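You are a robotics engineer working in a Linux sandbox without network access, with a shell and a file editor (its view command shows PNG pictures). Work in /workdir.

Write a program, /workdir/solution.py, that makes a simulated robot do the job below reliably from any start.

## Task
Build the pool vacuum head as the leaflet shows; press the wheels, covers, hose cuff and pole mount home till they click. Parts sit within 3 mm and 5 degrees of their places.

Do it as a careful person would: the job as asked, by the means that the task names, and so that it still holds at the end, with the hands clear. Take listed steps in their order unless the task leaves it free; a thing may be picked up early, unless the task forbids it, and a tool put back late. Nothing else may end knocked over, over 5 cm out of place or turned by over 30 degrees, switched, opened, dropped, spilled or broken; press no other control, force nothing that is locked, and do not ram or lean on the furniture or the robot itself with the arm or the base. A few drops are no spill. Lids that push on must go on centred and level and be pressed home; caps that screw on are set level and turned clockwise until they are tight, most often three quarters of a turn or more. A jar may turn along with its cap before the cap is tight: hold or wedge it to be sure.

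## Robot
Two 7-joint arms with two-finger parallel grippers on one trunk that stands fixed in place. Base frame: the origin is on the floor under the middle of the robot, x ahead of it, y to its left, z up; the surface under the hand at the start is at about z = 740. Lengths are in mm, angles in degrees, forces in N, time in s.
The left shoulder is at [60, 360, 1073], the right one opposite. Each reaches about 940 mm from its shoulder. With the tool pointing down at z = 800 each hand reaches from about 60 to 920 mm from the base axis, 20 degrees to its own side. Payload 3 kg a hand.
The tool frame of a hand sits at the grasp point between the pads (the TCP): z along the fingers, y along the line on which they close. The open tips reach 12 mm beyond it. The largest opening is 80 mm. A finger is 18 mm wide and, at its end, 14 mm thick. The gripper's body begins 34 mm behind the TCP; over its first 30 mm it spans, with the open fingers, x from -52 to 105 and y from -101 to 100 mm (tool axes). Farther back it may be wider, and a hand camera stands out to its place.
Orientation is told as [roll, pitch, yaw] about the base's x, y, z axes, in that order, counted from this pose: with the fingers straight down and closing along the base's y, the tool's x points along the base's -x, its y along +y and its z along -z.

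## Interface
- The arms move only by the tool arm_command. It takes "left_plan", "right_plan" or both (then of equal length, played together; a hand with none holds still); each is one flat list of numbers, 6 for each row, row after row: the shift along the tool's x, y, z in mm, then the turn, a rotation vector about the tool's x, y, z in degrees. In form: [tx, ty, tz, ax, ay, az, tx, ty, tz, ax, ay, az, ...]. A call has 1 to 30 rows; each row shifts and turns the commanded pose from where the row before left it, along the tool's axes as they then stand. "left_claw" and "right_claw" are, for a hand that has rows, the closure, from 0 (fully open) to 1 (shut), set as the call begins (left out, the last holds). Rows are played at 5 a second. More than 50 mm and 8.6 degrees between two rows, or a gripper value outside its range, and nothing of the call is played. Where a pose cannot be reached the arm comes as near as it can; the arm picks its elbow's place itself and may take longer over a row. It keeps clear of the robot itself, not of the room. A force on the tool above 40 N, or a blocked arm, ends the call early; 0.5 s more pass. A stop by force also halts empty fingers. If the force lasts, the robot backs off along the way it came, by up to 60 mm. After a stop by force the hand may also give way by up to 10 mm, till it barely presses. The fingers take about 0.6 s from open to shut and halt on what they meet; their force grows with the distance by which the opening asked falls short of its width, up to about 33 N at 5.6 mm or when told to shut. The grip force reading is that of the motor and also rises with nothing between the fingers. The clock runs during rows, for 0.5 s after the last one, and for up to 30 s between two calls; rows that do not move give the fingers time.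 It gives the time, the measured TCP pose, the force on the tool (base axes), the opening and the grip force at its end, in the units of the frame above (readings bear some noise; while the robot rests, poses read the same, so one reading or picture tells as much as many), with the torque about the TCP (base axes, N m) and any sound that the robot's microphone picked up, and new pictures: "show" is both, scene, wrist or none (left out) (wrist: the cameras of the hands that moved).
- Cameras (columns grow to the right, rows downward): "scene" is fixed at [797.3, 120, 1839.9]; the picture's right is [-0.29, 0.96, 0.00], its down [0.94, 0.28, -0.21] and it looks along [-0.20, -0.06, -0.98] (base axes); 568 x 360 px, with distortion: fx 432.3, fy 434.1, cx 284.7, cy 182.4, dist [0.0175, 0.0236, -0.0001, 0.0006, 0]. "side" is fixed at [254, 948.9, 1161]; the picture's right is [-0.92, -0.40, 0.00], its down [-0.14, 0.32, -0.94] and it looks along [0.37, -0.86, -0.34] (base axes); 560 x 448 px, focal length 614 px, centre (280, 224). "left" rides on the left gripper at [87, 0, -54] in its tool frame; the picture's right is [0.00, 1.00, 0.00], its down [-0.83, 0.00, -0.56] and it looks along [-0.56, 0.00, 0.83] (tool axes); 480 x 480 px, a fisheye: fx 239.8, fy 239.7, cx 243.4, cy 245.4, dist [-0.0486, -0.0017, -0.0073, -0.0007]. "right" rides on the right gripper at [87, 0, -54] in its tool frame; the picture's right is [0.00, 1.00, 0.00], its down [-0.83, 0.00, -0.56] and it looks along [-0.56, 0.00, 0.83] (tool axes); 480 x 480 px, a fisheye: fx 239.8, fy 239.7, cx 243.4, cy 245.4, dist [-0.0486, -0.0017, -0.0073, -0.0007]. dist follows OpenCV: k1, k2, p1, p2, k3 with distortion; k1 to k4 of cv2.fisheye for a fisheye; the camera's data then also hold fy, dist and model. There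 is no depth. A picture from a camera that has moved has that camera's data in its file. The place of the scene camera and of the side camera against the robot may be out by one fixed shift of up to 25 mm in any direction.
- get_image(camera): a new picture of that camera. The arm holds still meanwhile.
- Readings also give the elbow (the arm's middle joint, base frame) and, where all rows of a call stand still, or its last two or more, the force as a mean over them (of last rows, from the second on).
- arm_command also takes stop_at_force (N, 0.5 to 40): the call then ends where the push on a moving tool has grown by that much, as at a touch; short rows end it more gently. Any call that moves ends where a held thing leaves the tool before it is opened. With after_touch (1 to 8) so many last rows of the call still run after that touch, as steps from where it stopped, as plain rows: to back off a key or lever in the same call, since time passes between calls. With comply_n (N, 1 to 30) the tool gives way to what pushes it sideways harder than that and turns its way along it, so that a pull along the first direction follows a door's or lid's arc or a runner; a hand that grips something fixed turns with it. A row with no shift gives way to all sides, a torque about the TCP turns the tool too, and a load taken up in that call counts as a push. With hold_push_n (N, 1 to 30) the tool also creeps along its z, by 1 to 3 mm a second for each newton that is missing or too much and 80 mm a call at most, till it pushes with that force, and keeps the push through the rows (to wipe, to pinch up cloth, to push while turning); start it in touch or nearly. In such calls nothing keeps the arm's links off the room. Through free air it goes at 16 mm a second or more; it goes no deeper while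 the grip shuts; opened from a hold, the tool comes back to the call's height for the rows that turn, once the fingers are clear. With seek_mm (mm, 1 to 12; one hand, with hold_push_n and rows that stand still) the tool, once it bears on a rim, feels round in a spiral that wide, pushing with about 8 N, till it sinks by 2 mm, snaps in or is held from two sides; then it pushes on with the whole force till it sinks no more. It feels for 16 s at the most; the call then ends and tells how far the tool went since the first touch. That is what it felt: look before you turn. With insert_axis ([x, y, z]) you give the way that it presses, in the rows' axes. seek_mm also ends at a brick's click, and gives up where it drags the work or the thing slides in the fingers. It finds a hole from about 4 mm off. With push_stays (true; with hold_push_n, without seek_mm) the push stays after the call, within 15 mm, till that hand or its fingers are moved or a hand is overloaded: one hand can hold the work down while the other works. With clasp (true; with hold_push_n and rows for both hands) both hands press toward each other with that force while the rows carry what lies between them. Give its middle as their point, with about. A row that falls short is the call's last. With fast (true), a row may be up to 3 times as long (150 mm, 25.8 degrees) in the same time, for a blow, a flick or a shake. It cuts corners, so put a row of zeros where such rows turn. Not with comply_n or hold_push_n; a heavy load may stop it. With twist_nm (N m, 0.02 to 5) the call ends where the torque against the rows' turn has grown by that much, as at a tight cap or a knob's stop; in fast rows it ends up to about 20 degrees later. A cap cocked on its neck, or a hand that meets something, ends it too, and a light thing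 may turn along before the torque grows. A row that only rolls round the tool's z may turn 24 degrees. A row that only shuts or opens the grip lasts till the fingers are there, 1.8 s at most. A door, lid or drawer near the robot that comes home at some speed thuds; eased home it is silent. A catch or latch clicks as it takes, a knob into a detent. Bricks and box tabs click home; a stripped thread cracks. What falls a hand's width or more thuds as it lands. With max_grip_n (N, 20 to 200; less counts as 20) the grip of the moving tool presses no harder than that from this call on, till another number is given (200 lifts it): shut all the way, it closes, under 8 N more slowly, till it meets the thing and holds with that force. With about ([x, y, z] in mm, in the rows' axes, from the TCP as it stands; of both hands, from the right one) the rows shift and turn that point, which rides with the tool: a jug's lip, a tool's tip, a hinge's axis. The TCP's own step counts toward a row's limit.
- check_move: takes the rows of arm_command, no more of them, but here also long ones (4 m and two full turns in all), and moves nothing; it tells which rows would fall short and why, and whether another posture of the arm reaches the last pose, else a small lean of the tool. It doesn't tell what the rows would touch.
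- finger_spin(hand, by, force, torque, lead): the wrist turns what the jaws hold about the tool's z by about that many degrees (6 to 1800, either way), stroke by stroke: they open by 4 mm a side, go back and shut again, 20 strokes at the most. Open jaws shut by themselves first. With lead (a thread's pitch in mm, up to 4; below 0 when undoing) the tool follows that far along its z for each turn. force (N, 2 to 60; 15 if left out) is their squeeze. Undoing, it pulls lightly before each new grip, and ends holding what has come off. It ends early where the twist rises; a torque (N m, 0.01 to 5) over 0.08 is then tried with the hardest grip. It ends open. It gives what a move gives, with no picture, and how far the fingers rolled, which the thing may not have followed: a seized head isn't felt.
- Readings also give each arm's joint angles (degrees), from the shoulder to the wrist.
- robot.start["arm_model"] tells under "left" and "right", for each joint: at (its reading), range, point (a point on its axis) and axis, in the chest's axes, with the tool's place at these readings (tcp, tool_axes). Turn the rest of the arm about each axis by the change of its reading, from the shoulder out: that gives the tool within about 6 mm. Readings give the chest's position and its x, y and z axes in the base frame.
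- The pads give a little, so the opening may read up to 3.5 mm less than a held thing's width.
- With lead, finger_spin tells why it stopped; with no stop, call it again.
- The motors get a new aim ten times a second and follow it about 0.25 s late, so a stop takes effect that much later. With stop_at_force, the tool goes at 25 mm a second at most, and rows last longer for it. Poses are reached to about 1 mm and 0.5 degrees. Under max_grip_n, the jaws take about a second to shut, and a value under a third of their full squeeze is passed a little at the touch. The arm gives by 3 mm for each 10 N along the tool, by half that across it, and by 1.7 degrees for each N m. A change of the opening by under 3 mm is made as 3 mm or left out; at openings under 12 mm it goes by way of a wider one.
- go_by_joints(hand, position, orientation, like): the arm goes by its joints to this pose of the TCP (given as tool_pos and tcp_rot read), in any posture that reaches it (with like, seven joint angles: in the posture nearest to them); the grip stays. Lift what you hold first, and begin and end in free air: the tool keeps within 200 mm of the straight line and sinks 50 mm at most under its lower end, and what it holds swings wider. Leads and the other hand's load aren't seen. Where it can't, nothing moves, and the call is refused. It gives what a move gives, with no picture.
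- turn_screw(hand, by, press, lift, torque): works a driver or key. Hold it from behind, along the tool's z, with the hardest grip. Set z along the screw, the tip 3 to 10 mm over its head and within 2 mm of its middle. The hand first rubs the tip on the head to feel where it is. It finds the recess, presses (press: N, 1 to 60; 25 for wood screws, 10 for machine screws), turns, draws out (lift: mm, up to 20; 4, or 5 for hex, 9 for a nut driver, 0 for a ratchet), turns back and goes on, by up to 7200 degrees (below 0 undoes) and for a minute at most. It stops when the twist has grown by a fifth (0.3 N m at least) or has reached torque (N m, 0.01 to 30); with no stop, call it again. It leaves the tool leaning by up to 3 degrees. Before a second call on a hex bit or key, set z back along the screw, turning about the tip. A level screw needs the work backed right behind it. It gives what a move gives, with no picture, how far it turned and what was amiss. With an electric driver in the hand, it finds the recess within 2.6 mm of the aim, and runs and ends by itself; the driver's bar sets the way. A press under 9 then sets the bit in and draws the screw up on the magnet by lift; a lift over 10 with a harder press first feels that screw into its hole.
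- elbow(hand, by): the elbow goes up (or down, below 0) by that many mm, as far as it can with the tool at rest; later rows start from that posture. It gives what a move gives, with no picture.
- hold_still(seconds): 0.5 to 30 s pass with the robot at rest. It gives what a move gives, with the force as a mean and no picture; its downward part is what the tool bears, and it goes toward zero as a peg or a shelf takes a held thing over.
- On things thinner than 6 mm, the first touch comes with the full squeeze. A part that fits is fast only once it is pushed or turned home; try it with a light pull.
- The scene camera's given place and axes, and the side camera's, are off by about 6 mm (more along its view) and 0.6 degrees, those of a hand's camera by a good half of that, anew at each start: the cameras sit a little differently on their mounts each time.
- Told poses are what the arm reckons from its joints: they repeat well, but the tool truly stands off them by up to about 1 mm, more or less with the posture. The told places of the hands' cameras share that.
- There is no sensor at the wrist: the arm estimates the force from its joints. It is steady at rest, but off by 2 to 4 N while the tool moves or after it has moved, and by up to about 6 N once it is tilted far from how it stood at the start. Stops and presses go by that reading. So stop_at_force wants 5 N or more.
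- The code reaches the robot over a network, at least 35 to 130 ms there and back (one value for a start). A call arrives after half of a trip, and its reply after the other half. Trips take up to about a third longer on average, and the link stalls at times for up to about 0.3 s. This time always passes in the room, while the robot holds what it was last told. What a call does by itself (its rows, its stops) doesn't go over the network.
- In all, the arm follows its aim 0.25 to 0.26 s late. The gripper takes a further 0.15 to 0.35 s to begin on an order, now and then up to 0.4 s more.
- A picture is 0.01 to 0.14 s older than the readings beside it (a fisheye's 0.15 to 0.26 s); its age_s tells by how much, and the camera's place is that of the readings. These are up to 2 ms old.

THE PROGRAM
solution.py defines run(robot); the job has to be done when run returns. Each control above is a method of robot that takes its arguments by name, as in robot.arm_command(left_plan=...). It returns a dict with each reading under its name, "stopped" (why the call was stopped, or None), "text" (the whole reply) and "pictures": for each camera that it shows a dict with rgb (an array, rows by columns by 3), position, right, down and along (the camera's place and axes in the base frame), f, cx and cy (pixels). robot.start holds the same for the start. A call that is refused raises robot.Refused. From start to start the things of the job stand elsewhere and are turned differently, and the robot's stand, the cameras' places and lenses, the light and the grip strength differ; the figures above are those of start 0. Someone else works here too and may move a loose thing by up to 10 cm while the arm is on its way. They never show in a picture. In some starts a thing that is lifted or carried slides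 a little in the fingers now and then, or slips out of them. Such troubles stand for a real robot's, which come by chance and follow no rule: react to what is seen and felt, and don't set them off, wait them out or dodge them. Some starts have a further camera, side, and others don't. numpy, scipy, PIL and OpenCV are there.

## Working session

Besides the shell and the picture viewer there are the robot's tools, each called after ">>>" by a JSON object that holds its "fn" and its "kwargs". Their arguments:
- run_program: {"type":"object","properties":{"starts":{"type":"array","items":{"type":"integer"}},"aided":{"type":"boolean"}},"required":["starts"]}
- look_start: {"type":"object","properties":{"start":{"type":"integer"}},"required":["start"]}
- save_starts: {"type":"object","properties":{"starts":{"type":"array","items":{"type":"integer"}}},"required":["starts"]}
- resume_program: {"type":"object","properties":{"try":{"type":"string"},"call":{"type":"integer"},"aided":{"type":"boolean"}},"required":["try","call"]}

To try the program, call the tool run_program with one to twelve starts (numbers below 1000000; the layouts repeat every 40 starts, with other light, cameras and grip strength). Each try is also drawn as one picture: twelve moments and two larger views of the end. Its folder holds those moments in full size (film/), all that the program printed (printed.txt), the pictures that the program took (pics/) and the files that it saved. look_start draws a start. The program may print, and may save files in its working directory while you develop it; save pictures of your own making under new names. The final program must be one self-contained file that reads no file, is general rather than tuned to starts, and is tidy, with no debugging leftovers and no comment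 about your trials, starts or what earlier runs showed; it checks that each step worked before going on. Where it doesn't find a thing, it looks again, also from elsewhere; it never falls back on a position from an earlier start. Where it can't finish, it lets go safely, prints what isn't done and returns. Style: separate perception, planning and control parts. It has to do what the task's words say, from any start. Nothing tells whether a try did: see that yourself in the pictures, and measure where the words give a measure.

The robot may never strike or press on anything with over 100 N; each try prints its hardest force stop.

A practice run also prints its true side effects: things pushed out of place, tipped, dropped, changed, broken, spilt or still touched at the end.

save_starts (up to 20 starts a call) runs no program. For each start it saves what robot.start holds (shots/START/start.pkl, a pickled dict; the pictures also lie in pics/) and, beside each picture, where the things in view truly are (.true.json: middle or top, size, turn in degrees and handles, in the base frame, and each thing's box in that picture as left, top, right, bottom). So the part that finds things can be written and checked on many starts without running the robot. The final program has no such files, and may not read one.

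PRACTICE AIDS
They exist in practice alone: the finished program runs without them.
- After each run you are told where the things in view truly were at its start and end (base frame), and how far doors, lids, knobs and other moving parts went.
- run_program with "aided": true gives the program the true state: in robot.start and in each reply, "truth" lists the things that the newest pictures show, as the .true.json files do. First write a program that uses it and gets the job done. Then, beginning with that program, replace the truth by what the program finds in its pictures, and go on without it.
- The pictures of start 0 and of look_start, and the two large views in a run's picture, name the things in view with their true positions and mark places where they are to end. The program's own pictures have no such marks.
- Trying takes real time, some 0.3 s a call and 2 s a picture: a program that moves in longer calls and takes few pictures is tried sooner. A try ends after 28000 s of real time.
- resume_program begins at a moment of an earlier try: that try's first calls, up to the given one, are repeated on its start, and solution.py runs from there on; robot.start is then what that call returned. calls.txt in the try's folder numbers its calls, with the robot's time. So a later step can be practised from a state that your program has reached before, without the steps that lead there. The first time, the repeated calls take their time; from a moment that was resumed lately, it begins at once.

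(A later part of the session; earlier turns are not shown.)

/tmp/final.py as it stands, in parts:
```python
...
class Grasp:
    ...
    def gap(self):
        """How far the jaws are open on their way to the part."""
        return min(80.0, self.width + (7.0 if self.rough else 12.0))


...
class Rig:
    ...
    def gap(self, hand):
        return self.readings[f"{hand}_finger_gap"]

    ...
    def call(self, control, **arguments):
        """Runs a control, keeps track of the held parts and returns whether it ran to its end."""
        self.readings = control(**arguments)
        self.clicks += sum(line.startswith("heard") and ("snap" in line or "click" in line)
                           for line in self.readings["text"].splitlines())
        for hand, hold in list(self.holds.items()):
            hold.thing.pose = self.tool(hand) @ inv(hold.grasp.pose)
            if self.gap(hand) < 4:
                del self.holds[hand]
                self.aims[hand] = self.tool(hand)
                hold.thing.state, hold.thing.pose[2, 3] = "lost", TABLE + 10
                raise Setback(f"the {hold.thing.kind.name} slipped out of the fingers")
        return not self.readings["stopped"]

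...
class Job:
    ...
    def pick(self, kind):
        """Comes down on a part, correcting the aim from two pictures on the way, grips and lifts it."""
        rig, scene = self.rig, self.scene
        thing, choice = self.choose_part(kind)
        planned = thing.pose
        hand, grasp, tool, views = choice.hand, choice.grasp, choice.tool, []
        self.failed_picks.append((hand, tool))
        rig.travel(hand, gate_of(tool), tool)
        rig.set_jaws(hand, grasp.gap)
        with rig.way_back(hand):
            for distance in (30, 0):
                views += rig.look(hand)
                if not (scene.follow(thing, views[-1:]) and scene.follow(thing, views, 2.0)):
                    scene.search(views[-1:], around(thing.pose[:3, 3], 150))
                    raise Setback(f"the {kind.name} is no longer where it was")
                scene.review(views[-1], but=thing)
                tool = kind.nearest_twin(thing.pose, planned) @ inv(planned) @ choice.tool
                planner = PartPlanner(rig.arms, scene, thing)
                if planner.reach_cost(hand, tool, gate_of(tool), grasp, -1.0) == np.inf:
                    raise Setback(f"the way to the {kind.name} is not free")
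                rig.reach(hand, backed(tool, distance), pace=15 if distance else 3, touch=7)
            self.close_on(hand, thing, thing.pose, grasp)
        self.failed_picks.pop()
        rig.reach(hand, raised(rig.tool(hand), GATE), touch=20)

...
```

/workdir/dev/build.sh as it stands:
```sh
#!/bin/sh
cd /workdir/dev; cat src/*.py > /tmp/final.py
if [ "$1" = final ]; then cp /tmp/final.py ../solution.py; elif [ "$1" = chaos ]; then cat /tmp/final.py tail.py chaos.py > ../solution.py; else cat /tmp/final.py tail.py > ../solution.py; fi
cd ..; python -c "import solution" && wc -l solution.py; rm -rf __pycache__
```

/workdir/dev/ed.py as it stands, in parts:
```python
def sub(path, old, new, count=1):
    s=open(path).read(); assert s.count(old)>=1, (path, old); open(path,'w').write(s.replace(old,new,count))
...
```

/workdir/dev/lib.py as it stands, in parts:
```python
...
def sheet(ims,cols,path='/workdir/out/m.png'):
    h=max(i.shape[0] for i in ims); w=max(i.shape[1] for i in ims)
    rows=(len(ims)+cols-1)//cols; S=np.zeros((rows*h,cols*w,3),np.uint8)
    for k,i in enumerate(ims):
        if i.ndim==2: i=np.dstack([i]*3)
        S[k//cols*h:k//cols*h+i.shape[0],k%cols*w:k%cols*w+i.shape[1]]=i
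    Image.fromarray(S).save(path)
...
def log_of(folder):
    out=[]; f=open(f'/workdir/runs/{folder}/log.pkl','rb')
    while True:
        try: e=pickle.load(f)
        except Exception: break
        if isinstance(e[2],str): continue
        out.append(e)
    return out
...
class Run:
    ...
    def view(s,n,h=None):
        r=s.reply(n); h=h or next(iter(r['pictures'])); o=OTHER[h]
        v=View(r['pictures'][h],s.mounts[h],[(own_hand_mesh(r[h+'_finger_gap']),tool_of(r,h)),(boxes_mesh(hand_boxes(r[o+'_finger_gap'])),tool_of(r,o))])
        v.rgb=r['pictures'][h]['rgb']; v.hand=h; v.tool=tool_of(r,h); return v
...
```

```bash
cd /workdir/dev; cat src/30_camera.py; cat tail.py chaos.py; cat lib.py; cat show.sh rep.sh rep2.py ed.py
```

```text
# ======================================================================================
# Perception
# ======================================================================================

class View:
    """A picture of a hand's fisheye camera, with the camera's pose and what blocks its sight."""

    FIELD = np.radians(56)

    def __init__(self, picture, mount=np.eye(4), blockers=()):
        self.light = (np.asarray(picture["rgb"], np.float32) / 255) ** 2.2
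        self.told = frame(picture["position"], picture["right"], picture["along"])
        self.pose = self.told @ mount
        self.focal = np.array([picture["f"], picture.get("fy", picture["f"])])
        self.centre = np.array([picture["cx"], picture["cy"]])
        self.lens = np.r_[picture["dist"][::-1], 1.0]
        self.blockers = list(blockers)
        self.colours = self.classify(np.asarray(picture["rgb"], np.float32))

    @property
    def eye(self):
        return self.pose[:3, 3]

    def project(self, points):
        local = (points - self.eye) @ self.pose[:3, :3]
        radius = np.hypot(local[..., 0], local[..., 1]) + 1e-9
        angle = np.minimum(np.arctan2(radius, local[..., 2]), 1.4)
        scale = angle * np.polyval(self.lens, angle ** 2) / radius
        return self.centre + self.focal * local[..., :2] * scale[..., None]

    def past(self, things):
        """The same view with these things blocking its sight as well."""
        view = copy.copy(self)
        view.blockers = self.blockers + [(thing.kind.mesh, thing.pose) for thing in things]
        return view

    def sees(self, points):
        seen = unit(points - self.eye) @ self.pose[:3, 2] > np.cos(self.FIELD)
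        for mesh, pose in self.blockers:
            back = inv(pose)
            seen[seen] = ~mesh.hides(apply(back, self.eye), apply(back, points[seen]))
        return seen

    def sample(self, image, pixels):
        flat = pixels.reshape(len(pixels), -1, 2).astype(np.float32)
        values = cv2.remap(image, flat, None, cv2.INTER_LINEAR, borderMode=cv2.BORDER_REPLICATE)
        return values.reshape(pixels.shape[:-1] + image.shape[2:])

    def classify(self, rgb):
        """For each colour a picture of how much each pixel has it, judged against the table top."""
        red, green, blue = np.log(cv2.GaussianBlur(rgb, (0, 0), 0.8) + 4).transpose(2, 0, 1)
        light, warm = (red + green + blue) / 3, red - blue
        table = self.eye * [1, 1, 0] + TABLE * Z + plane_points(-350, 350, -350, 350, 10).reshape(-1, 3)
        pixels = np.vstack([self.centre, self.project(table[self.sees(table)])])
        tints = self.sample(warm, pixels)
        tints = tints[(tints > 0.06) & (tints < 0.6)]
        warm = warm - (np.median(tints) if len(tints) else 0.25)
        bare = cv2.erode((np.abs(warm) < 0.07) * (light > 3.5).astype(np.float32), np.ones((5, 5)))
        usual = np.median(np.r_[light.mean(), self.sample(light, pixels)[self.sample(bare, pixels) > 0.5]])
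        bare *= light > usual - 0.45
        light = light - ((cv2.GaussianBlur(light * bare, (0, 0), 30) + 0.02 * usual)
                         / (cv2.GaussianBlur(bare, (0, 0), 30) + 0.02))
        plain = ramp(warm, -0.07, -0.13) * ramp(warm, -0.75, -0.55)
        return {"blue": ramp(warm, -0.6, -0.8), "yellow": ramp(warm, 0.65, 0.85),
                "brown": ramp(warm, 0.13, 0.23) * ramp(warm, 0.85, 0.65),
                "white": plain * ramp(light, -0.22, 0.0),
                "grey": plain * ramp(light, 0.35, 0.15) * ramp(light, -0.85, -0.65),
                "black": ramp(warm, 0.05, -0.08) * ramp(warm, -0.75, -0.55) * ramp(light, -0.45, -0.65),
                "paper": ramp(np.abs(warm), 0.07, 0.13)}


def ramp(values, none, full):
    return np.clip((values - none) / (full - none), 0, 1).astype(np.float32)


def plane_points(x_from, x_to, y_from, y_to, pitch):
    x, y = np.meshgrid(np.arange(x_from, x_to, pitch), np.arange(y_from, y_to, pitch))
    return np.dstack([x, y, 0 * x]).astype(float)


class EdgeScan:
    """Points on the visible edges of a posed mesh, each with the picture's edge strength across it."""

    PITCH = 0.5

    def __init__(self, view, mesh, pose, reach):
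        self.view = view
        eye, up = apply(inv(pose), view.eye), pose[2, :3]
        sight = unit(eye - (mesh.start + mesh.end) / 2)
        left, right = (sight * mesh.left).sum(1), (sight * mesh.right).sum(1)
        outline = left * right < 0
        shade = (mesh.left - mesh.right) @ up
        crease = (np.minimum(left, right) > 0.1) & (np.abs(shade) > 0.5)
        span = np.linalg.norm(view.project(apply(pose, mesh.end))
                              - view.project(apply(pose, mesh.start)), axis=1)
        ends = np.cumsum(np.minimum(span, 600) * (outline | crease))
        spacing = np.clip(ends[-1] / 700, 3, 8)
        marks = np.arange(spacing / 2, ends[-1], spacing)
        edge = np.searchsorted(ends, marks)
        share = 1 - (ends[edge] - marks) / np.minimum(span[edge], 600)
        points = mesh.start[edge] + share[:, None] * (mesh.end - mesh.start)[edge]
        seen = view.sees(apply(pose, points))
        seen[seen] = ~mesh.hides(eye, points[seen])
        self.edge, self.share, self.points = edge[seen], share[seen], points[seen]
        self.outline = outline[self.edge]
        self.pixels = view.project(apply(pose, self.points))
        onward = self.points + 0.1 * unit(mesh.end - mesh.start)[self.edge]
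        along = unit(view.project(apply(pose, onward)) - self.pixels)
        self.across = np.column_stack([along[:, 1], -along[:, 0]])
        self.offsets = np.arange(-reach, reach + self.PITCH / 2, self.PITCH)
        self.strength = np.zeros((0, len(self.offsets)))
        if len(self.points):
            self.strength = self.measure(along, np.sign(shade[self.edge]))

    def measure(self, along, brighter):
        """Outlines may have any contrast; at a crease the face that looks up is the brighter one."""
        strip = (self.pixels[:, None, None] + self.across[:, None, None] * self.offsets[:, None, None]
                 + along[:, None, None] * np.arange(-2.0, 2.5)[:, None])
        colours = self.view.sample(self.view.light, strip).mean(2)
        slope = ndimage.gaussian_filter1d(colours, 0.7 / self.PITCH, axis=1, order=1) / self.PITCH
        slope /= 0.04 + 2.2 * colours.mean((1, 2))[:, None, None]
        grey = slope.mean(2)
        contrast = np.sqrt(grey ** 2 + 2 * slope.var(2))
        return np.where(self.outline[:, None], contrast, np.maximum(grey * brighter[:, None], 0))

    def offsets_at(self, points):
        return ((self.view.project(points) - self.pixels) * self.across).sum(-1)

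    def peaks(self):
        """Where the strength has its local peaks, and how much of a true edge each one is."""
        below, here, above = self.strength[:, :-2], self.strength[:, 1:-1], self.strength[:, 2:]
        peak = (here > below) & (here >= above)
        between = np.where(peak, (above - below) / (2 * np.maximum(2 * here - above - below, 1e-9)), 0)
        return self.offsets[1:-1] + self.PITCH * between, peak * here ** 2 / (here ** 2 + 0.025 ** 2)

    def nearest_peaks(self, offsets, width):
        """For each point the offset of the best edge near the given one, and a weight for it."""
        place, worth = self.peaks()
        worth = worth * np.exp(-0.5 * ((place - offsets[:, None]) / width) ** 2)
        best = (worth * self.strength[:, 1:-1] ** 0.3).argmax(1)[:, None]
        place, weight = (np.take_along_axis(v, best, 1)[:, 0] for v in (place, worth))
        return np.where(weight > 0, place, offsets), weight

    def blurred_worth(self, blur):
        """For each point and offset, how good the best edge near that offset is."""
        worth = np.pad(self.peaks()[1] * np.minimum(self.strength[:, 1:-1] / 0.1, 1) ** 0.3, ((0, 0), (1, 1)))
        taps = self.PITCH * np.arange(-round(3 * blur / self.PITCH), round(3 * blur / self.PITCH) + 1)
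        spread = ndimage.grey_dilation(np.log(worth + 1e-3), structure=-0.5 * (taps[None] / blur) ** 2)
        return np.pad(np.exp(spread)[:, 1:-1], ((0, 0), (1, 1)))


@dataclass
class Fit:
    """A pose found in pictures, and the share of the model's edges that the pictures bear out."""
    pose: np.ndarray
    support: float = 0.0
    count: int = 0
    information: np.ndarray = None


def fit_edges(mesh, pose, views, spread, reach=6.0, pivot=None):
    """Moves a mesh till its edges lie on those in the pictures.

    spread says how far the given pose may be out, along and about the pivot's axes (the base's
    axes through the mesh's origin if none is given); reach says the same in pixels.
    """
    pivot = shift(*pose[:3, 3]) if pivot is None else pivot
    local = inv(pivot) @ pose
    spread = np.asarray(spread, float)
    trials = np.random.default_rng(0).normal(size=(1500, 6)) * np.linspace(0, 1.5, 1500)[:, None]
    step, weights = np.zeros(6), np.zeros(0)
    for stage, widths in enumerate([(2.0, 1.5, 1.2), (1.5, 1.0, 1.0), (1.0, 0.8, 0.8)]):
        here = pivot @ step_pose(step) @ local
        scans = [EdgeScan(view, mesh, here, 4 if stage else reach + 3) for view in views]
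        scans = [scan for scan in scans if len(scan.points)]
        if not scans:
            return Fit(pose)
        nudged = [pivot @ step_pose(step + 0.01 * one) @ local for one in np.eye(6)]
        slopes = [np.column_stack([scan.offsets_at(apply(p, scan.points)) for p in nudged]) / 0.01
                  for scan in scans]
        slope, change = np.vstack(slopes), np.zeros(6)
        if stage == 0:
            change = likeliest_step(scans, slopes, trials, spread)
        for width in widths:
            peaks = [scan.nearest_peaks(s @ change, width) for scan, s in zip(scans, slopes)]
            places, weights = (np.concatenate(v) for v in zip(*peaks))
            weighted = slope.T * weights / (0.8 * width) ** 2 / (1 + weights.sum() / (80 * len(scans)))
            change = np.linalg.solve(weighted @ slope + np.diag(spread ** -2),
                                     weighted @ places - step / spread ** 2)
        step = step + change
    return Fit(pivot @ step_pose(step) @ local, float(weights.mean()), len(weights), weighted @ slope)


def likeliest_step(scans, slopes, trials, spread):
    """Of many trial steps, in ever narrower clouds, the one that puts most points on edges."""
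    centre = np.zeros(6)
    for scale, blur in ((1.0, 2.0), (0.35, 1.3), (0.12, 0.8)):
        steps = centre + scale * trials * spread
        score = -0.5 * ((steps / spread) ** 2).sum(1)
        for scan, slope in zip(scans, slopes):
            worth = scan.blurred_worth(blur)
            index = np.rint((slope @ steps.T - scan.offsets[0]) / scan.PITCH).astype(int)
            score += np.take_along_axis(worth, np.clip(index, 0, worth.shape[1] - 1), 1).sum(0)
        centre = steps[score.argmax()]
    return centre


# ---- development trace (not part of the final program) ----
import pickle, time, traceback
_run = run
_T = {'f': None, 'clock': 0, 'n': 0}
def _p(*a):
    print(f"{_T['clock']:6.1f} #{_T['n']:<3}", *a, file=_T['f'], flush=True)
def _r(v, n=1): return ' '.join(f'{x:.{n}f}' for x in np.ravel(v))
def _e(kind, pose):
    tr = _T.get('truth') or []; tr = tr['things'] if isinstance(tr, dict) else tr
    c = [t for t in tr if t['name'] == {'weight': 'ballast weight', 'cover': 'weight cover'}.get(kind.name, kind.name)]
    if not c or not kind.seats: return ''
    t = min(c, key=lambda t: np.linalg.norm(pose[:3, 3] - t['centre']))
    return f" err {_r(pose[:3, 3] - t['centre'], 0)} tilt {t.get('tilt')}"
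class _Tap:
    def __init__(s, robot):
        s._r = robot; s.start = robot.start; s.Refused = robot.Refused; s.log = open('log.pkl', 'wb')
        pickle.dump(('start', {}, {k: v for k, v in robot.start.items() if k != 'pictures'}), s.log)
    def __getattr__(s, name):
        def f(**k):
            job = _T['job']; state = dict(things=[(t.kind.name, t.state, None if t.pose is None else t.pose.copy(), t.seat) for t in job.scene.things], mounts=dict(job.rig.mounts), holds={h: (o.grasp.pose, o.anchor) for h, o in job.rig.holds.items()})
            try: r = getattr(s._r, name)(**k)
            except s.Refused as e:
                _p('REFUSED', name, str(e)[:200]); pickle.dump((name, k, str(e)), s.log); raise
            _T['n'] += 1; _T['clock'] = r['clock']
            c = dict(r); c['pictures'] = {h: dict(p, rgb=cv2.imencode('.png', p['rgb'])[1]) for h, p in r['pictures'].items()}
            pickle.dump((name, k, c, state), s.log); s.log.flush()
            if r.get('truth'): _T['truth'] = r['truth']
            extra = [l for l in r['text'].split('\n') if not l.startswith(('left', 'right', 'chest', 'clock', 'stopped', 'picture'))]
            if r['stopped'] and 'as was asked' not in r['stopped']: extra.append(r['stopped'])
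            if extra: _p('   text', name, extra)
            return r
        return f
def _wrap(cls, name, before=None, after=None):
    old = getattr(cls, name) if cls else globals()[name]
    def f(*a, **k):
        b = before(*a, **k) if before else None
        r = old(*a, **k)
        if after: after(r, b, *a, **k)
        return r
    setattr(cls, name, f) if cls else globals().__setitem__(name, f)
def _trace():
    _wrap(Job, '__init__', lambda s, r: _T.__setitem__('job', s))
    _wrap(Job, 'pick', lambda s, k: _p('PICK', k.name))
    _wrap(Job, 'insert', lambda s, h, c: _p('INSERT', h, 'seat', c.seat, f'cost {c.cost:.1f} lean {lean_of(c.tool):.0f}'))
    _wrap(Job, 'hand_over', lambda s, h, c, p: _p('HANDOVER', h, f'cost {c.cost:.1f}'))
    _wrap(Job, 'set_down', lambda s, h: _p('SETDOWN', h))
    _wrap(Job, 'look_for', lambda s, t: _p('LOOKFOR', t.kind.name))
    _wrap(Job, 'close_on', None, lambda r, b, s, h, t, P, g: _p('   closed', h, _r(s.rig.tool(h)[:3, 3]), 'ROUGH' * g.rough, f'w {g.width:.0f} lean {lean_of(s.rig.tool(h)):.0f} gap', s.rig.gap(h), 'off', _r(pose_step(inv(g.pose) @ s.rig.holds[h].anchor))))
    _wrap(Setback, '__init__', lambda s, m: _p('SETBACK', m))
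    _wrap(None, 'camera_mount', None, lambda r, b, v, p: _p('   mount', len(v), _r(pose_step(r[0]), 2), f'misfit {r[1]:.1f}'))
    _wrap(None, 'find', None, lambda r, b, k, v, kn, a, t: _p('   find', k[0].name, len(k), 'thorough' * t, [f'{o.kind.name} {_r(o.pose[:3, 3], 0)} up {_r(o.pose[2, :3])} q{o.quality:.2f}{_e(o.kind, o.pose)}' for o in r]))
    _wrap(None, 'sight_lying', None, lambda r, *a: _T.__setitem__('q', r.quality))
    _wrap(Scene, 'follow', lambda s, t, *a: t.pose, lambda r, b, s, t, v, *a: _p('   follow', t.kind.name, len(v), r, f"q{_T['q']:.2f}", _r(t.pose[:3, 3]), 'd', _r((t.pose - b)[:3, 3]), f'{gap_between(b, t.pose)[1]:.1f}deg', _e(t.kind, t.pose)))
    _wrap(None, 'fit_edges', None, lambda r, *a: _T.setdefault('s', []).append(r.support))
    _wrap(Hold, 'see', lambda s, *a: (_T.__setitem__('s', []), s.anchor)[1], lambda r, b, s, *a: _p('   hold', r, _r(pose_step(inv(b) @ s.grasp.pose)), 'SLID' * (b is not s.anchor), 'sup', _r(_T['s'][::2], 2)))
    _wrap(None, 'sight', None, lambda r, *a: _T.__setitem__('sight', r))
    _wrap(Scene, 'sits', None, lambda r, b, s, t, v: _p('   sits', r, f"q{_T['sight'].quality:.2f}", _r(pose_step(inv(s.body.pose @ t.kind.seats[t.seat]) @ _T['sight'].pose))))
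    _wrap(None, 'colour_match', None, lambda r, *a: _T.__setitem__('cm', r))
    _wrap(Scene, 'is_missing', None, lambda r, b, s, t, v: (r or t.state == 'seated') and _p('   missing', t.kind.name, t.state, r, _r(_T['cm'], 2)))
    def glided(r, b, s, h, g, **k):
        if not r or k.get('pace', 25) < 2.5:
            hold = s.holds.get(h); hs = ''
            if hold: hs = 'part in body ' + _r((inv(s.scene.body.pose) @ hold.thing.pose)[:3, 3])
            _p('   glide', h, 'ran' if r else 'STOP', k, 'to goal', _r((g - s.tool(h))[:3, 3]), hs)
    _wrap(Rig, 'glide', None, glided)
def run(robot):
    global print
    _T['f'] = open('trace.txt', 'w'); _pr = print; print = lambda *a, **k: None if str(a[0]).startswith('Setback') else _pr(*a, **k); _trace(); t = time.process_time()
    try: _run(_Tap(robot))
    except Exception: _p(traceback.format_exc()); raise
    finally: _p('END cpu', round(time.process_time() - t))

# ---- development stress test: lets parts fall on purpose ----
_insert = Job.insert
_drops = {}
def _chaos_insert(s, hand, choice):
    rng = _T.setdefault('rng', np.random.default_rng(int(abs(s.scene.body.pose[0, 3]) * 1000)))
    thing = s.rig.holds[hand].thing
    if _drops.get(thing, 0) < (1 if len(thing.kind.seats) > 2 else 2) and rng.random() < 0.85:
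        _drops[thing] = _drops.get(thing, 0) + 1
        at = choice.tool[:3, 3] + [*rng.normal(0, 22, 2), GATE + rng.uniform(0, 30)]
        tool = turn(np.r_[rng.normal(0, 8, 2), rng.normal(0, 20)]) @ choice.tool; tool[:3, 3] = at
        s.rig.travel(hand, tool); s.rig.holds.pop(hand); s.rig.set_jaws(hand, min(80, choice.grasp.width + 25))
        thing.state, thing.pose[2, 3] = 'lost', TABLE + 10
        raise Setback('CHAOS drop of ' + thing.kind.name)
    return _insert(s, hand, choice)
Job.insert = _chaos_insert
def _chaos_build(s):
    if not s.persist(s.take_stock, lambda: s.scene.among('loose')[2:], 3): return
    for count in range(12):
        if not s.persist(s.advance, lambda: len(s.scene.among('seated')) > count, 16):
            kind = next(k for k in LEAFLET_ORDER if s.scene.free_seats(k)); _p('CHAOS GIVE UP', kind.name); print('GIVE UP', kind.name)
            if s.rig.holds: return
            t = next(t for t in s.scene.among('lost', 'loose') if t.kind is kind); t.seat = s.scene.free_seats(kind)[0]; t.state = 'seated'
Job.build = _chaos_build
import glob,pickle,json,time,sys,os
src=''.join(open(f).read() for f in sorted(glob.glob('/workdir/dev/src/*.py')))
open('/tmp/_sol.py','w').write(src)
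exec(compile(src,'/tmp/_sol.py','exec'))
from PIL import Image
def survey_of(n): return pickle.load(open(f'/workdir/runs/008_start{n}/survey.pkl','rb'))
def truth_of(n):
    out={}
    for f in glob.glob(f'/workdir/shots/{n%40}/pics/*.true.json'):
        d=json.load(open(f)); d=d['things'] if isinstance(d,dict) and 'things' in d else d
        for t in d: out[(t['name'],tuple(t['centre']))]=t
    return list(out.values())
def sheet(ims,cols,path='/workdir/out/m.png'):
    h=max(i.shape[0] for i in ims); w=max(i.shape[1] for i in ims)
    rows=(len(ims)+cols-1)//cols; S=np.zeros((rows*h,cols*w,3),np.uint8)
    for k,i in enumerate(ims):
        if i.ndim==2: i=np.dstack([i]*3)
        S[k//cols*h:k//cols*h+i.shape[0],k%cols*w:k%cols*w+i.shape[1]]=i
    Image.fromarray(S).save(path)
def draw(im,view,mesh,pose,col=(255,0,0),k=1):
    s=EdgeScan(view,mesh,pose,1)
    for p in s.pixels:
        cv2.circle(im,(int(round(((p[0]+.5)*k-.5)*8)),int(round(((p[1]+.5)*k-.5)*8))),2,col,-1,cv2.LINE_AA,3)
MT={'left':step_pose(np.array([-0.91,-3.57,-7.94,-0.27,0.34,0.21])),'right':step_pose(np.array([1.6,1.68,2.8,-0.03,-0.19,0.1]))}
def tool_of(r,h): 
    T=shift(*r[h+'_tool_pos']); T[:3,:3]=Rotation.from_euler('xyz',r[h+'_tcp_rot'],degrees=True).as_matrix()@TOOL_DOWN[:3,:3]; return T
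def view_of(h,r,mount=np.eye(4)): return View(r['pictures'][h],mount,[(own_hand_mesh(r[h+'_finger_gap']),tool_of(r,h))])
def paint(v):
    cols={'blue':(0,0,255),'yellow':(255,255,0),'brown':(160,80,0),'white':(255,255,255),'grey':(0,200,0),'black':(255,0,0)}
    return np.clip(sum(v.colours[c][...,None]*np.array(cols[c]) for c in cols),0,255).astype(np.uint8)
STARTS=[4, 6, 20, 22, 29, 36, 37, 39, 0, 17, 11,3]
NAMES={'vacuum head body':BODY,'ballast weight':WEIGHT,'wheel':WHEEL,'weight cover':COVER,'hose cuff':CUFF,'pole mount':POLE_MOUNT,'wheel holder':HOLDER,'leaflet':LEAFLET}
def true_pose(t):
    k=NAMES[t['name']]; c=t['centre']; R=turn(Z,t['yaw'])
    if k in (BODY,HOLDER,LEAFLET): return shift(c[0],c[1],740)@R
    if k is CUFF: return shift(*c)@R@turn(Y,94)
    if k is POLE_MOUNT: return shift(*c)@R@turn(X,89)
    return shift(*c)@R
def err_of(thing,truth):
    c=[t for t in truth if NAMES[t['name']] is thing.kind]
    if not c: return None
    t=min(c,key=lambda t:np.linalg.norm(true_pose(t)[:3,3]-thing.pose[:3,3])); P=true_pose(t)
    Q=thing.kind.nearest_twin(thing.pose,P)
    return np.round(Q[:3,3]-P[:3,3],1), round(gap_between(P,Q)[1],1), t.get('tilt')
def log_of(folder):
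    out=[]; f=open(f'/workdir/runs/{folder}/log.pkl','rb')
    while True:
        try: e=pickle.load(f)
        except Exception: break
        if isinstance(e[2],str): continue
        out.append(e)
    return out
def reply_of(log,n):
    r=dict(log[n][2]); r['pictures']={h:dict(p,rgb=cv2.imdecode(p['rgb'],1)) for h,p in r['pictures'].items()}; return r
def zoom(view,rgb,point,half=70,k=4):
    c=np.rint(view.project(np.asarray(point,float))).astype(int); x0,y0=np.clip(c-half,0,480-2*half)
    return cv2.resize(rgb,None,fx=k,fy=k,interpolation=cv2.INTER_CUBIC),(slice(y0*k,(y0+2*half)*k),slice(x0*k,(x0+2*half)*k))
KIND={k.name:k for k in LEAFLET_ORDER+[BODY,HOLDER,LEAFLET]}
class Run:
    def __init__(s,folder):
        s.log=log_of(folder); p=f'/workdir/runs/{folder}/states.pkl'
        s.states=pickle.load(open(p,'rb')) if os.path.exists(p) else {n-1:e[3] for n,e in enumerate(s.log) if len(e)>3}
        s.mounts=s.states[max(s.states)]['mounts']
    def scene(s,n):
        sc=Scene()
        for t,(k,st,P,seat) in zip(sc.things,s.states[n]['things']): t.state,t.pose,t.seat=st,P,seat
        return sc
    def reply(s,n): return reply_of(s.log,n)
    def view(s,n,h=None):
        r=s.reply(n); h=h or next(iter(r['pictures'])); o=OTHER[h]
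        v=View(r['pictures'][h],s.mounts[h],[(own_hand_mesh(r[h+'_finger_gap']),tool_of(r,h)),(boxes_mesh(hand_boxes(r[o+'_finger_gap'])),tool_of(r,o))])
        v.rgb=r['pictures'][h]['rgb']; v.hand=h; v.tool=tool_of(r,h); return v
    def looks(s): return [n for n,e in enumerate(s.log) if n and e[2]['pictures'] and n in s.states]
    def crop(s,n,point,things=(),half=70,k=4,h=None):
        v=s.view(n,h); im,sl=zoom(v,v.rgb,point,half,k)
        for mesh,P in things: draw(im,v,mesh,P,k=k)
        return im[sl]
#!/bin/sh
# show.sh folder from to
awk -v a=$2 -v b=$3 '{n=substr($2,2)+0} n>=a && n<=b' /workdir/runs/$1/trace.txt | cut -c8-${4:-190} | uniq
#!/bin/sh
for d in /workdir/runs/$1_start*; do echo "=== $(basename $d): $(tail -n 3 $d/printed.txt | grep -E 'built|Not fitted')"; grep -E "SETBACK|END|SETDOWN|ROUGH|Traceback|REFUSED|seek " $d/trace.txt | cut -c8-100 | sed 's/SETBACK //; s/ out of the fingers//; s/ where it was//; s/ part in body.*//' | awk '{k=$0; sub(/^ *#[0-9]+ +/,"",k); if(k==p){c++}else{if(p!="")printf "%s%s; ", f, (c>1?" x" c:""); f=$0;p=k;c=1}} END{print f}' | tr -s ' '; done
import sys,glob,re
for d in sorted(glob.glob(f'/workdir/runs/{sys.argv[1]}_start*')):
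    if len(sys.argv)>2 and d.split('start')[1] not in sys.argv[2:]: continue
    print('=====',d.split('/')[-1]); out=[]
    for l in open(d+'/trace.txt'):
        m=re.match(r'\s*[\d.]+ #(\d+)\s+(.*)',l)
        if not m: continue
        n,t=m.groups(); s=None
        if 'CHAOS drop' in t: s='\n#%s DROP %s:'%(n,t.split('of ')[1])
        elif 'GIVE UP' in t: s='GIVEUP#'+n
        elif t.startswith('SETBACK'):
            s=t[8:]
            for a,b in (('no longer where','gone'),('held up','heldup'),('no free way','noway'),('slipped','SLIP'),('missed','missed'),('can be taken','notake'),('nowhere','nowhere'),("made out",'unseen'),('would not go','nogo'),('not in its seat','notseated'),('is not free','notfree'),("can't be brought",'nobring'),('is gone','GONE'),('lies in the way','inway'),('no room','noroom'),('has slid','slid'),("can't look",'nolook')):
                if a in s: s=b+('B' if 'body' in s else '')
        elif t.startswith('closed'): s='R' if 'ROUGH' in t else 'c'
        elif t.startswith('SETDOWN'): s='down'
        elif t.startswith('INSERT'): s='ins'
        elif 'snap' in t: s='!'
        elif t.startswith('sits True'): s='sits'
        elif 'Traceback' in t: s='CRASH'
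        if s:
            if out and out[-1][0]==s: out[-1][1]+=1
            else: out.append([s,1])
    print(' '.join(s+('x%d'%c if c>1 else '') for s,c in out))
def sub(path, old, new, count=1):
    s=open(path).read(); assert s.count(old)>=1, (path, old); open(path,'w').write(s.replace(old,new,count))
def between(path, a, b, new):
    s=open(path).read(); i=s.index(a); j=s.index(b,i) if b else len(s); open(path,'w').write(s[:i]+new+s[j:])
G,M,C,F,P,K,J=[f'/workdir/dev/src/{n}.py' for n in ('10_geometry','20_models','30_camera','32_find','40_planning','50_control','60_job')]
```

```bash
cd /workdir/dev; python rep2.py 017 | cut -c1-400
```

```text
===== 017_start20
c ins 
#50 DROP wheel: cx2 ins 
#78 DROP wheel: cx2 ins ! cx2 ins 
#144 DROP wheel: cx2 ins ! cx2 ins 
#207 DROP wheel: cx2 ins ! R down cx2 ins ! c ins 
#314 DROP weight: cx2 nowayx3 down SLIP c ins SLIP c ins SLIP heldup gone GIVEUP#403 notfree R down c ins sits c ins sits cx2 ins 
#497 DROP weight: R down c ins sitsx4 cx3 ins nogo down c ins sitsx5 c ins 
#704 DROP cover: sitsx4 missed sitsx4 gone sitsx4 cx2 ins ! sitsx2 c down sitsx2 c ins 
#819 DROP cover: nowhere notake gone nowhere notake missed notfreex2 notake nowhere notake nowhere notake R down gone GIVEUP#1057 c down c down c down c down c down c down c down c down GIVEUP#1205 notfree missed cx3 ins 
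#1269 DROP cover: sits c down c down c down c down c down GIVEUP#1396
===== 017_start39
c ins 
#50 DROP wheel: cx2 ins ! cx2 ins 
#122 DROP wheel: cx2 ins ! cx2 ins 
#202 DROP wheel: notfree gone nowayx11 GIVEUP#273 nowayx16 GIVEUP#273 c ins 
#284 DROP weight: R down gone c ins 
#330 DROP weight: cx4 ins sits c ins sits cx2 ins 
#440 DROP weight: cx4 ins sits cx2 ins 
#541 DROP weight: c nowayx3 down cx2 ins sitsx5 c ins ! sitsx2 c ins 
#645 DROP cover: sitsx2 cx3 ins 
#693 DROP cover: sitsx2 R SLIP goneB nowhereB noway nowhereBx4 GONEB GIVEUP#912 GONEBx16 GIVEUP#912 GONEBx16 GIVEUP#912
===== 017_start5
c SLIP cx2 ins 
#83 DROP wheel: cx2 ins ! nowhere cx2 ins 
#211 DROP wheel: nowhere c ins ! nowhere notake nowhere notake GONE notake GONE notake GONE notake GONE notake GONE notake GONE notake GONE notake GONE notake GONE notake GONE notake GONE notake GONE notake GONE notake GONE notake GIVEUP#393 GONE notake GONE notake GONE notake GONE notake GONE notake GONE notake GONE notake GONE notake GONE notake GONE notake GONE notake GONE notake GONE notake GO
#405 DROP weight: cx4 ins sits gone c ins 
#495 DROP weight: c SLIP c ins 
#523 DROP weight: R down c ins sits c SLIP cx2 ins sits cx2 ins sitsx5 c ins 
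#695 DROP cover: sitsx3 missed gone notakex3 gone notakex6 gone notake GIVEUP#781 sitsx2 R down sitsx4 c SLIP sitsx4 cx2 ins nogo down sitsx4 c ins 
#910 DROP cover: sitsx2 notfreex2 notake missed gone nowhere notake notfree GIVEUP#993 notakex8 gone notake missed notakex4 notfree GIVEUP#1070 sitsx3 c ins nogo down sitsx4 c ins nogo down sitsx4 c ins nogo down sitsx4 c ins nogo down sitsx4 c ins nogo down sitsx4 c GIVEUP#1334 down
===== 017_start7
cx2 ins 
#65 DROP wheel: cx2 ins 
#97 DROP wheel: cx2 ins ! cx2 ins 
#163 DROP wheel: cx2 ins ! cx2 ins 
#229 DROP wheel: c ins ! cx2 ins ! c ins 
#305 DROP weight: c ins sits c ins 
#340 DROP weight: cx4 ins sits c ins sits c ins sitsx5 c ins 
#471 DROP cover: sitsx4 R down sitsx4 c ins 
#517 DROP cover: sitsx4 c ins 
#539 DROP cover: sitsx3 notakex8 GIVEUP#575 sitsx4 R down sitsx4 c ins nogo down sitsx4 c ins nogo down sitsx4 c ins 
#721 DROP cover: sitsx3 gone notfree missed gonex3 GIVEUP#780 sitsx3 c ins nogo down sitsx4 c ins nogo down sitsx4 c ins nogo down sitsx4 c ins nogo down sitsx4 c ins nogo down sitsx4 c GIVEUP#1051 down
```

```bash
cd /workdir/dev; ./show.sh 017_start39 693 740 220; ./show.sh 017_start39 202 240 220
```

```text
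#693 SETBACK CHAOS drop of cover
#697    follow body 2 True q0.54 612.3 9.1 740.4 d 0.2 0.0 -0.0 0.2deg 
#697    sits True q0.43 0.7 -1.1 -0.9 -0.1 -4.7 0.1
#697    sits True q0.40 0.4 0.8 -1.3 -0.8 -5.9 0.2
#697 PICK cover
#697 LOOKFOR cover
#699    follow body 1 True q0.52 612.0 9.0 740.1 d -0.3 -0.1 -0.3 0.1deg 
#701    follow body 1 True q0.40 612.1 8.8 740.3 d 0.1 -0.2 0.3 0.1deg 
#701    find cover 1 thorough ['cover 618 99 773 up 0.5 0.0 0.9 q0.69 err -1 -1 1 tilt 146']
#704    follow cover 1 True q0.75 619.0 99.8 772.0 d 0.6 0.4 -0.5 1.4deg  err 0 -0 0 tilt 146
#704    follow cover 1 True q0.75 619.1 99.8 772.1 d 0.0 0.0 0.0 0.2deg  err 0 -0 0 tilt 146
#704    follow body 1 True q0.68 612.4 9.3 740.0 d 0.3 0.5 -0.4 0.2deg 
#706    follow cover 1 True q0.62 618.6 99.8 771.6 d -0.5 0.1 -0.5 1.9deg  err -0 -0 -0 tilt 146
#706    follow cover 2 True q0.68 618.8 99.8 770.9 d 0.2 0.0 -0.7 1.4deg  err -0 -0 -1 tilt 146
#706    follow body 1 True q0.70 612.4 9.2 740.1 d 0.0 -0.0 0.1 0.1deg 
#709    closed left 619.3 97.6 785.3 ROUGH w 39 lean 2 gap 38.5 off -0.2 -1.5 -3.9 -0.1 -0.2 0.7
#710    text arm_command ['stopped in row 1 (left hand): the held thing left the tool; the commanded pose is now the measured one']
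#710    glide left STOP {'touch': 20} to goal 0.9 -1.4 66.8 part in body -91.9 6.8 39.0
#711 SETBACK the cover slipped out of the fingers
#715    follow body 2 False q0.10 612.4 9.2 740.1 d 0.0 0.0 0.0 0.0deg 
#715 SETBACK the body is no longer where it was
#715 LOOKFOR body
#719    find body 1 thorough []
#719    find cover 1 thorough ['cover 628 195 799 up 0.1 -0.9 -0.5 q0.47 err 3 176 -75 tilt 178']
#721    find body 1 thorough []
#202 SETBACK CHAOS drop of wheel
#202 PICK wheel
#202 LOOKFOR wheel
#204    follow body 1 True q0.67 613.6 6.7 739.4 d 1.2 -0.6 -1.1 0.1deg 
#206    follow body 1 True q0.72 613.2 7.4 739.5 d -0.4 0.6 0.2 0.1deg 
#206    find wheel 1 thorough []
#208    follow body 1 True q0.65 613.5 7.3 739.6 d 0.3 -0.1 0.1 0.2deg 
#208    find wheel 1 thorough []
#233    find wheel 8  ['weight 633 -273 749 up 0.0 0.0 1.0 q0.83 err -2 0 1 tilt 0', 'weight 742 -150 748 up -0.0 0.0 1.0 q0.82 err -1 -0 0 tilt 0', 'weight 693 -217 748 up 0.0 -0.0 1.0 q0.80 err -1 -1 0 tilt 0', 
#233    find wheel 1 thorough []
#236    follow wheel 1 True q0.69 627.7 178.0 760.1 d 1.6 2.3 -1.2 15.6deg  err 1 0 1 tilt 61
#236    follow wheel 1 True q0.70 627.6 178.2 759.7 d -0.2 0.2 -0.4 1.6deg  err 1 0 1 tilt 61
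#236    follow body 1 True q0.83 612.3 7.7 740.4 d -1.2 0.4 0.8 0.2deg 
#236 SETBACK the way to the wheel is not free
#237 PICK wheel
#237 LOOKFOR wheel
#240    follow body 1 True q0.69 612.6 7.2 740.0 d 0.3 -0.5 -0.4 0.1deg 
```

```bash
cd /workdir/dev; ./show.sh 017_start39 240 275 220; cat > /tmp/a.py <<'E'
exec(open('/workdir/dev/lib.py').read())
R=Run('017_start39')
for n in range(707,716):
    r=R.log[n][2]; print(n,R.log[n][0],r['left_finger_gap'],r['left_grasp_force'],r['left_tool_pos'],r['stopped'])
ims=[R.view(n).rgb for n in (704,706,713,715)]
sheet(ims,4)
E
python /tmp/a.py
```

```text
#240    follow body 1 True q0.69 612.6 7.2 740.0 d 0.3 -0.5 -0.4 0.1deg 
#242    follow body 1 True q0.68 613.0 7.2 739.9 d 0.4 -0.0 -0.0 0.1deg 
#242    find wheel 1 thorough []
#244    follow body 1 True q0.69 612.7 7.2 739.9 d -0.3 0.0 0.0 0.1deg 
#244    find wheel 1 thorough []
#269    find wheel 8  ['weight 633 -273 748 up 0.0 0.0 1.0 q0.85 err -2 -0 0 tilt 0', 'weight 693 -217 748 up 0.0 -0.0 1.0 q0.81 err -1 -1 -0 tilt 0', 'weight 742 -151 748 up -0.0 0.0 1.0 q0.79 err -1 -1 0 tilt 0'
#269    find wheel 1 thorough ['wheel 192 235 787 up 0.9 0.0 0.3 q0.36 err 12 -9 39 tilt 140']
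#272    follow wheel 1 False q0.20 192.1 235.2 786.7 d 0.0 0.0 0.0 0.0deg  err 12 -9 39 tilt 140
#272    find wheel 1  ['wheel 129 352 763 up 0.7 0.0 0.7 q0.30 err -51 108 15 tilt 140']
#272 SETBACK the wheel is no longer where it was
#273 PICK wheel
#273 SETBACK the right arm found no free way
#273 PICK wheel
#273 SETBACK the right arm found no free way
#273 PICK wheel
#273 SETBACK the right arm found no free way
#273 PICK wheel
#273 SETBACK the right arm found no free way
#273 PICK wheel
#273 SETBACK the right arm found no free way
#273 PICK wheel
#273 SETBACK the right arm found no free way
#273 PICK wheel
#273 SETBACK the right arm found no free way
#273 PICK wheel
#273 SETBACK the right arm found no free way
#273 PICK wheel
#273 SETBACK the right arm found no free way
#273 PICK wheel
#273 SETBACK the right arm found no free way
#273 PICK wheel
#273 SETBACK the right arm found no free way
#273 CHAOS GIVE UP wheel
#273 PICK wheel
#273 SETBACK the right arm found no free way
#273 PICK wheel
#273 SETBACK the right arm found no free way
#273 PICK wheel
#273 SETBACK the right arm found no free way
#273 PICK wheel
#273 SETBACK the right arm found no free way
#273 PICK wheel
#273 SETBACK the right arm found no free way
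#273 PICK wheel
#273 SETBACK the right arm found no free way
#273 PICK wheel
#273 SETBACK the right arm found no free way
#273 PICK wheel
#273 SETBACK the right arm found no free way
#273 PICK wheel
#273 SETBACK the right arm found no free way
#273 PICK wheel
#273 SETBACK the right arm found no free way
#273 PICK wheel
#273 SETBACK the right arm found no free way
#273 PICK wheel
#273 SETBACK the right arm found no free way
#273 PICK wheel
#273 SETBACK the right arm found no free way
#273 PICK wheel
#273 SETBACK the right arm found no free way
#273 PICK wheel
#273 SETBACK the right arm found no free way
#273 PICK wheel
#273 SETBACK the right arm found no free way
#273 CHAOS GIVE UP wheel
#273 PICK weight
707 arm_command 45.8 0.0 [618.8, 99.0, 782.4] None
708 arm_command 38.5 28.3 [619.3, 97.6, 785.3] None
709 arm_command 38.5 28.3 [619.3, 97.6, 785.3] None
710 arm_command 30.1 0.0 [618.4, 99.0, 793.5] stopped in row 1 (left hand): the held thing left the tool; the commanded pose is now the measured one
711 arm_command 2.1 33.2 [618.2, 98.0, 860.1] None
712 go_by_joints 2.1 33.6 [612.5, 8.8, 879.9] None
713 arm_command 2.1 32.9 [612.6, 8.8, 879.7] None
714 go_by_joints 2.1 33.0 [612.3, 9.3, 879.6] None
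715 arm_command 2.1 32.9 [612.2, 9.2, 879.7] None
```

View /workdir/out/m.png

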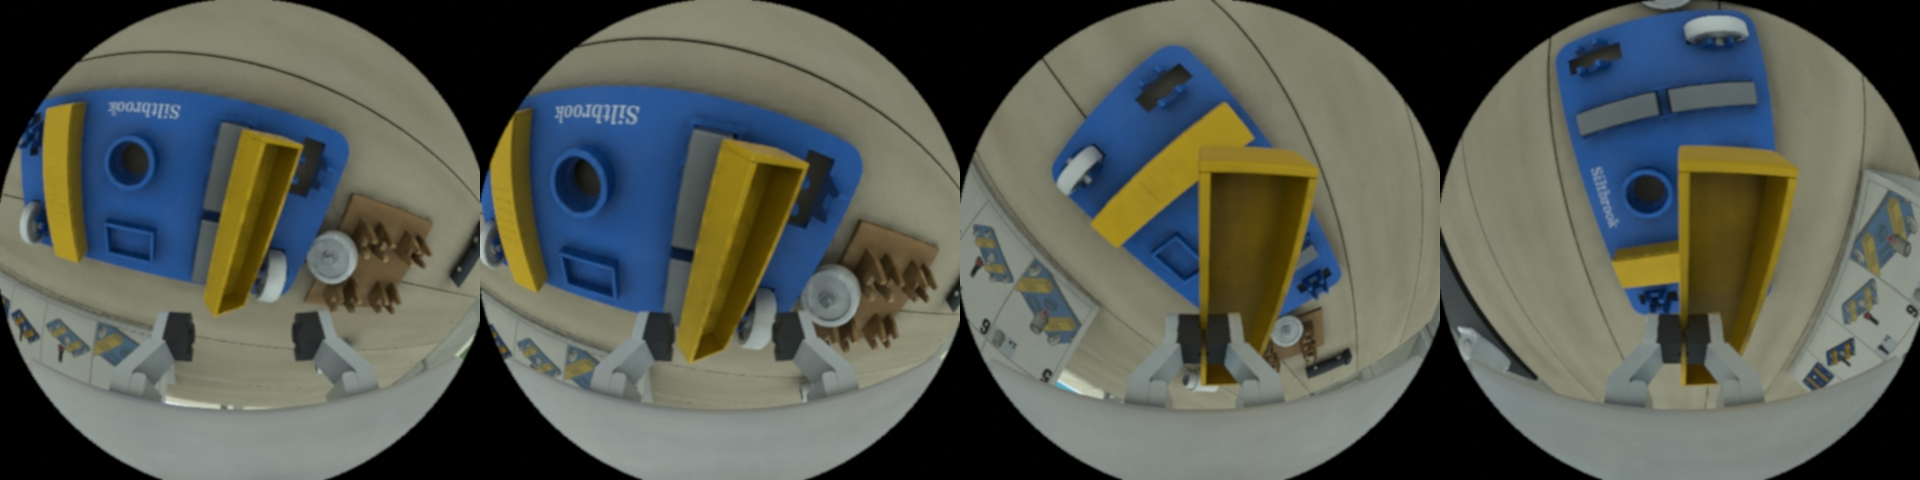

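```bash
cd /workdir/dev; cat > /tmp/a.py <<'E'
exec(open('/workdir/dev/lib.py').read())
for f in sorted(glob.glob('/workdir/runs/01[2-7]_start*/log.pkl')):
    log=log_of(f.split('/')[-2])
    for n,e in enumerate(log):
        if n and e[2]['stopped'] and 'left the tool' in e[2]['stopped']:
            h='left' if 'left hand' in e[2]['stopped'] else 'right' if 'right hand' in e[2]['stopped'] else e[1].get('hand')
            print(f.split('/')[-2],n,e[0],h,[(log[m][0][:3],log[m][2][h+'_finger_gap'],log[m][2][h+'_grasp_force']) for m in range(n-1,min(n+3,len(log)))])
E
python /tmp/a.py
```

```text
013_start20 200 go_by_joints left [('arm', 17.6, 35.8), ('go_', 0.0, 25.5), ('go_', 0.0, 25.6), ('arm', 0.0, 25.9)]
013_start20 360 go_by_joints right [('go_', 17.5, 36.3), ('go_', 0.0, 28.2), ('go_', 0.0, 27.3), ('go_', 0.0, 28.3)]
013_start46 85 go_by_joints right [('arm', 12.9, 41.8), ('go_', 0.0, 32.8), ('go_', 0.0, 32.0), ('go_', 0.0, 32.7)]
013_start46 120 go_by_joints left [('arm', 42.6, 41.6), ('go_', 0.0, 12.2), ('go_', 0.0, 27.9), ('arm', 0.0, 28.6)]
013_start46 236 go_by_joints left [('go_', 42.6, 41.9), ('go_', 0.0, 0.0), ('go_', 0.0, 32.8), ('arm', 0.0, 32.5)]
013_start5 839 arm_command left [('arm', 59.8, 38.4), ('arm', 9.3, 0.0), ('arm', 0.0, 27.8), ('go_', 0.0, 28.4)]
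014_start48 189 go_by_joints right [('arm', 17.5, 33.5), ('go_', 0.0, 26.0), ('go_', 0.0, 25.7), ('arm', 0.0, 26.0)]
014_start48 266 go_by_joints right [('arm', 17.5, 33.8), ('go_', 0.0, 24.5), ('go_', 0.0, 24.5), ('arm', 0.0, 24.2)]
014_start52 92 go_by_joints right [('go_', 13.0, 43.0), ('go_', 0.0, 33.1), ('go_', 0.0, 33.0), ('go_', 0.0, 33.3)]
014_start52 302 go_by_joints right [('arm', 31.3, 42.6), ('go_', 0.0, 11.8), ('go_', 0.0, 31.0), ('go_', 0.0, 30.3)]
014_start52 395 go_by_joints left [('arm', 31.9, 42.8), ('go_', 0.0, 33.5), ('go_', 0.0, 33.2), ('arm', 0.0, 33.7)]
014_start53 142 arm_command left [('arm', 42.7, 37.3), ('arm', 32.6, 0.0), ('go_', 0.0, 28.2), ('go_', 0.0, 28.6)]
014_start55 171 arm_command right [('arm', 17.7, 35.1), ('arm', 0.0, 26.4), ('go_', 0.0, 26.7), ('arm', 0.0, 26.3)]
014_start55 213 go_by_joints right [('arm', 17.7, 34.4), ('go_', 0.0, 27.2), ('go_', 0.0, 27.4), ('go_', 0.0, 27.2)]
014_start55 400 arm_command right [('arm', 17.7, 34.7), ('arm', 0.0, 26.9), ('go_', 0.0, 27.3), ('arm', 0.0, 27.1)]
015_start53 182 arm_command left [('arm', 17.6, 36.7), ('arm', 0.0, 29.3), ('go_', 0.0, 29.1), ('arm', 0.0, 28.9)]
015_start53 368 arm_command left [('arm', 26.4, 36.5), ('arm', 0.0, 28.8), ('go_', 0.0, 28.9), ('arm', 0.0, 28.3)]
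015_start53 404 arm_command right [('arm', 26.8, 37.0), ('arm', 0.0, 28.5), ('arm', 0.0, 28.4), ('go_', 0.0, 28.5)]
015_start63 212 arm_command left [('arm', 17.6, 43.3), ('arm', 0.0, 32.7), ('go_', 0.0, 33.5), ('arm', 0.0, 32.9)]
015_start63 271 go_by_joints right [('arm', 17.6, 43.0), ('go_', 0.0, 33.1), ('go_', 0.0, 32.8), ('arm', 0.0, 33.0)]
015_start63 307 arm_command left [('arm', 59.7, 43.6), ('arm', 37.1, 0.0), ('go_', 0.0, 30.5), ('go_', 0.0, 31.6)]
017_start20 347 arm_command right [('arm', 15.7, 36.1), ('arm', 0.0, 25.1), ('arm', 0.0, 25.7), ('go_', 0.0, 24.4)]
017_start20 367 go_by_joints left [('arm', 17.6, 35.7), ('go_', 0.0, 25.0), ('go_', 0.0, 25.2), ('arm', 0.0, 25.1)]
017_start20 382 go_by_joints right [('arm', 17.6, 36.3), ('go_', 0.0, 27.7), ('go_', 0.0, 27.6), ('go_', 0.0, 28.0)]
017_start39 710 arm_command left [('arm', 38.5, 28.3), ('arm', 30.1, 0.0), ('arm', 2.1, 33.2), ('go_', 2.1, 33.6)]
017_start5 48 arm_command left [('arm', 42.6, 37.4), ('arm', 31.4, 0.0), ('arm', 0.0, 29.3), ('go_', 0.0, 29.4)]
017_start5 508 arm_command right [('arm', 17.6, 38.3), ('arm', 0.0, 29.6), ('go_', 0.0, 29.2), ('arm', 0.0, 29.7)]
017_start5 579 go_by_joints right [('go_', 59.8, 38.1), ('go_', 19.8, 0.1), ('go_', 0.0, 29.4), ('go_', 0.0, 29.3)]
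017_start5 820 arm_command left [('arm', 19.8, 37.8), ('arm', 0.0, 29.5), ('go_', 0.0, 29.8), ('arm', 0.0, 29.1)]
```

```bash
cd /workdir/dev; python - <<'E'
from ed import *
sub(K,'''            if self.gap(hand) < 4:
                del self.holds[hand]''','''            if self.gap(hand) < hold.grasp.width - 6:  # the fingers have it by something else, if at all
                hold.tries = 0
            if self.gap(hand) < 1:
                del self.holds[hand]''')
sub(J,'''        self.failed_picks.append((hand, tool))
        rig.travel''','''        self.failed_picks.append((hand, tool))
        thing.state = "lost"  # till it is seen again, since it may be moved meanwhile
        rig.travel''')
E
./build.sh
```

```text
2086 solution.py
```

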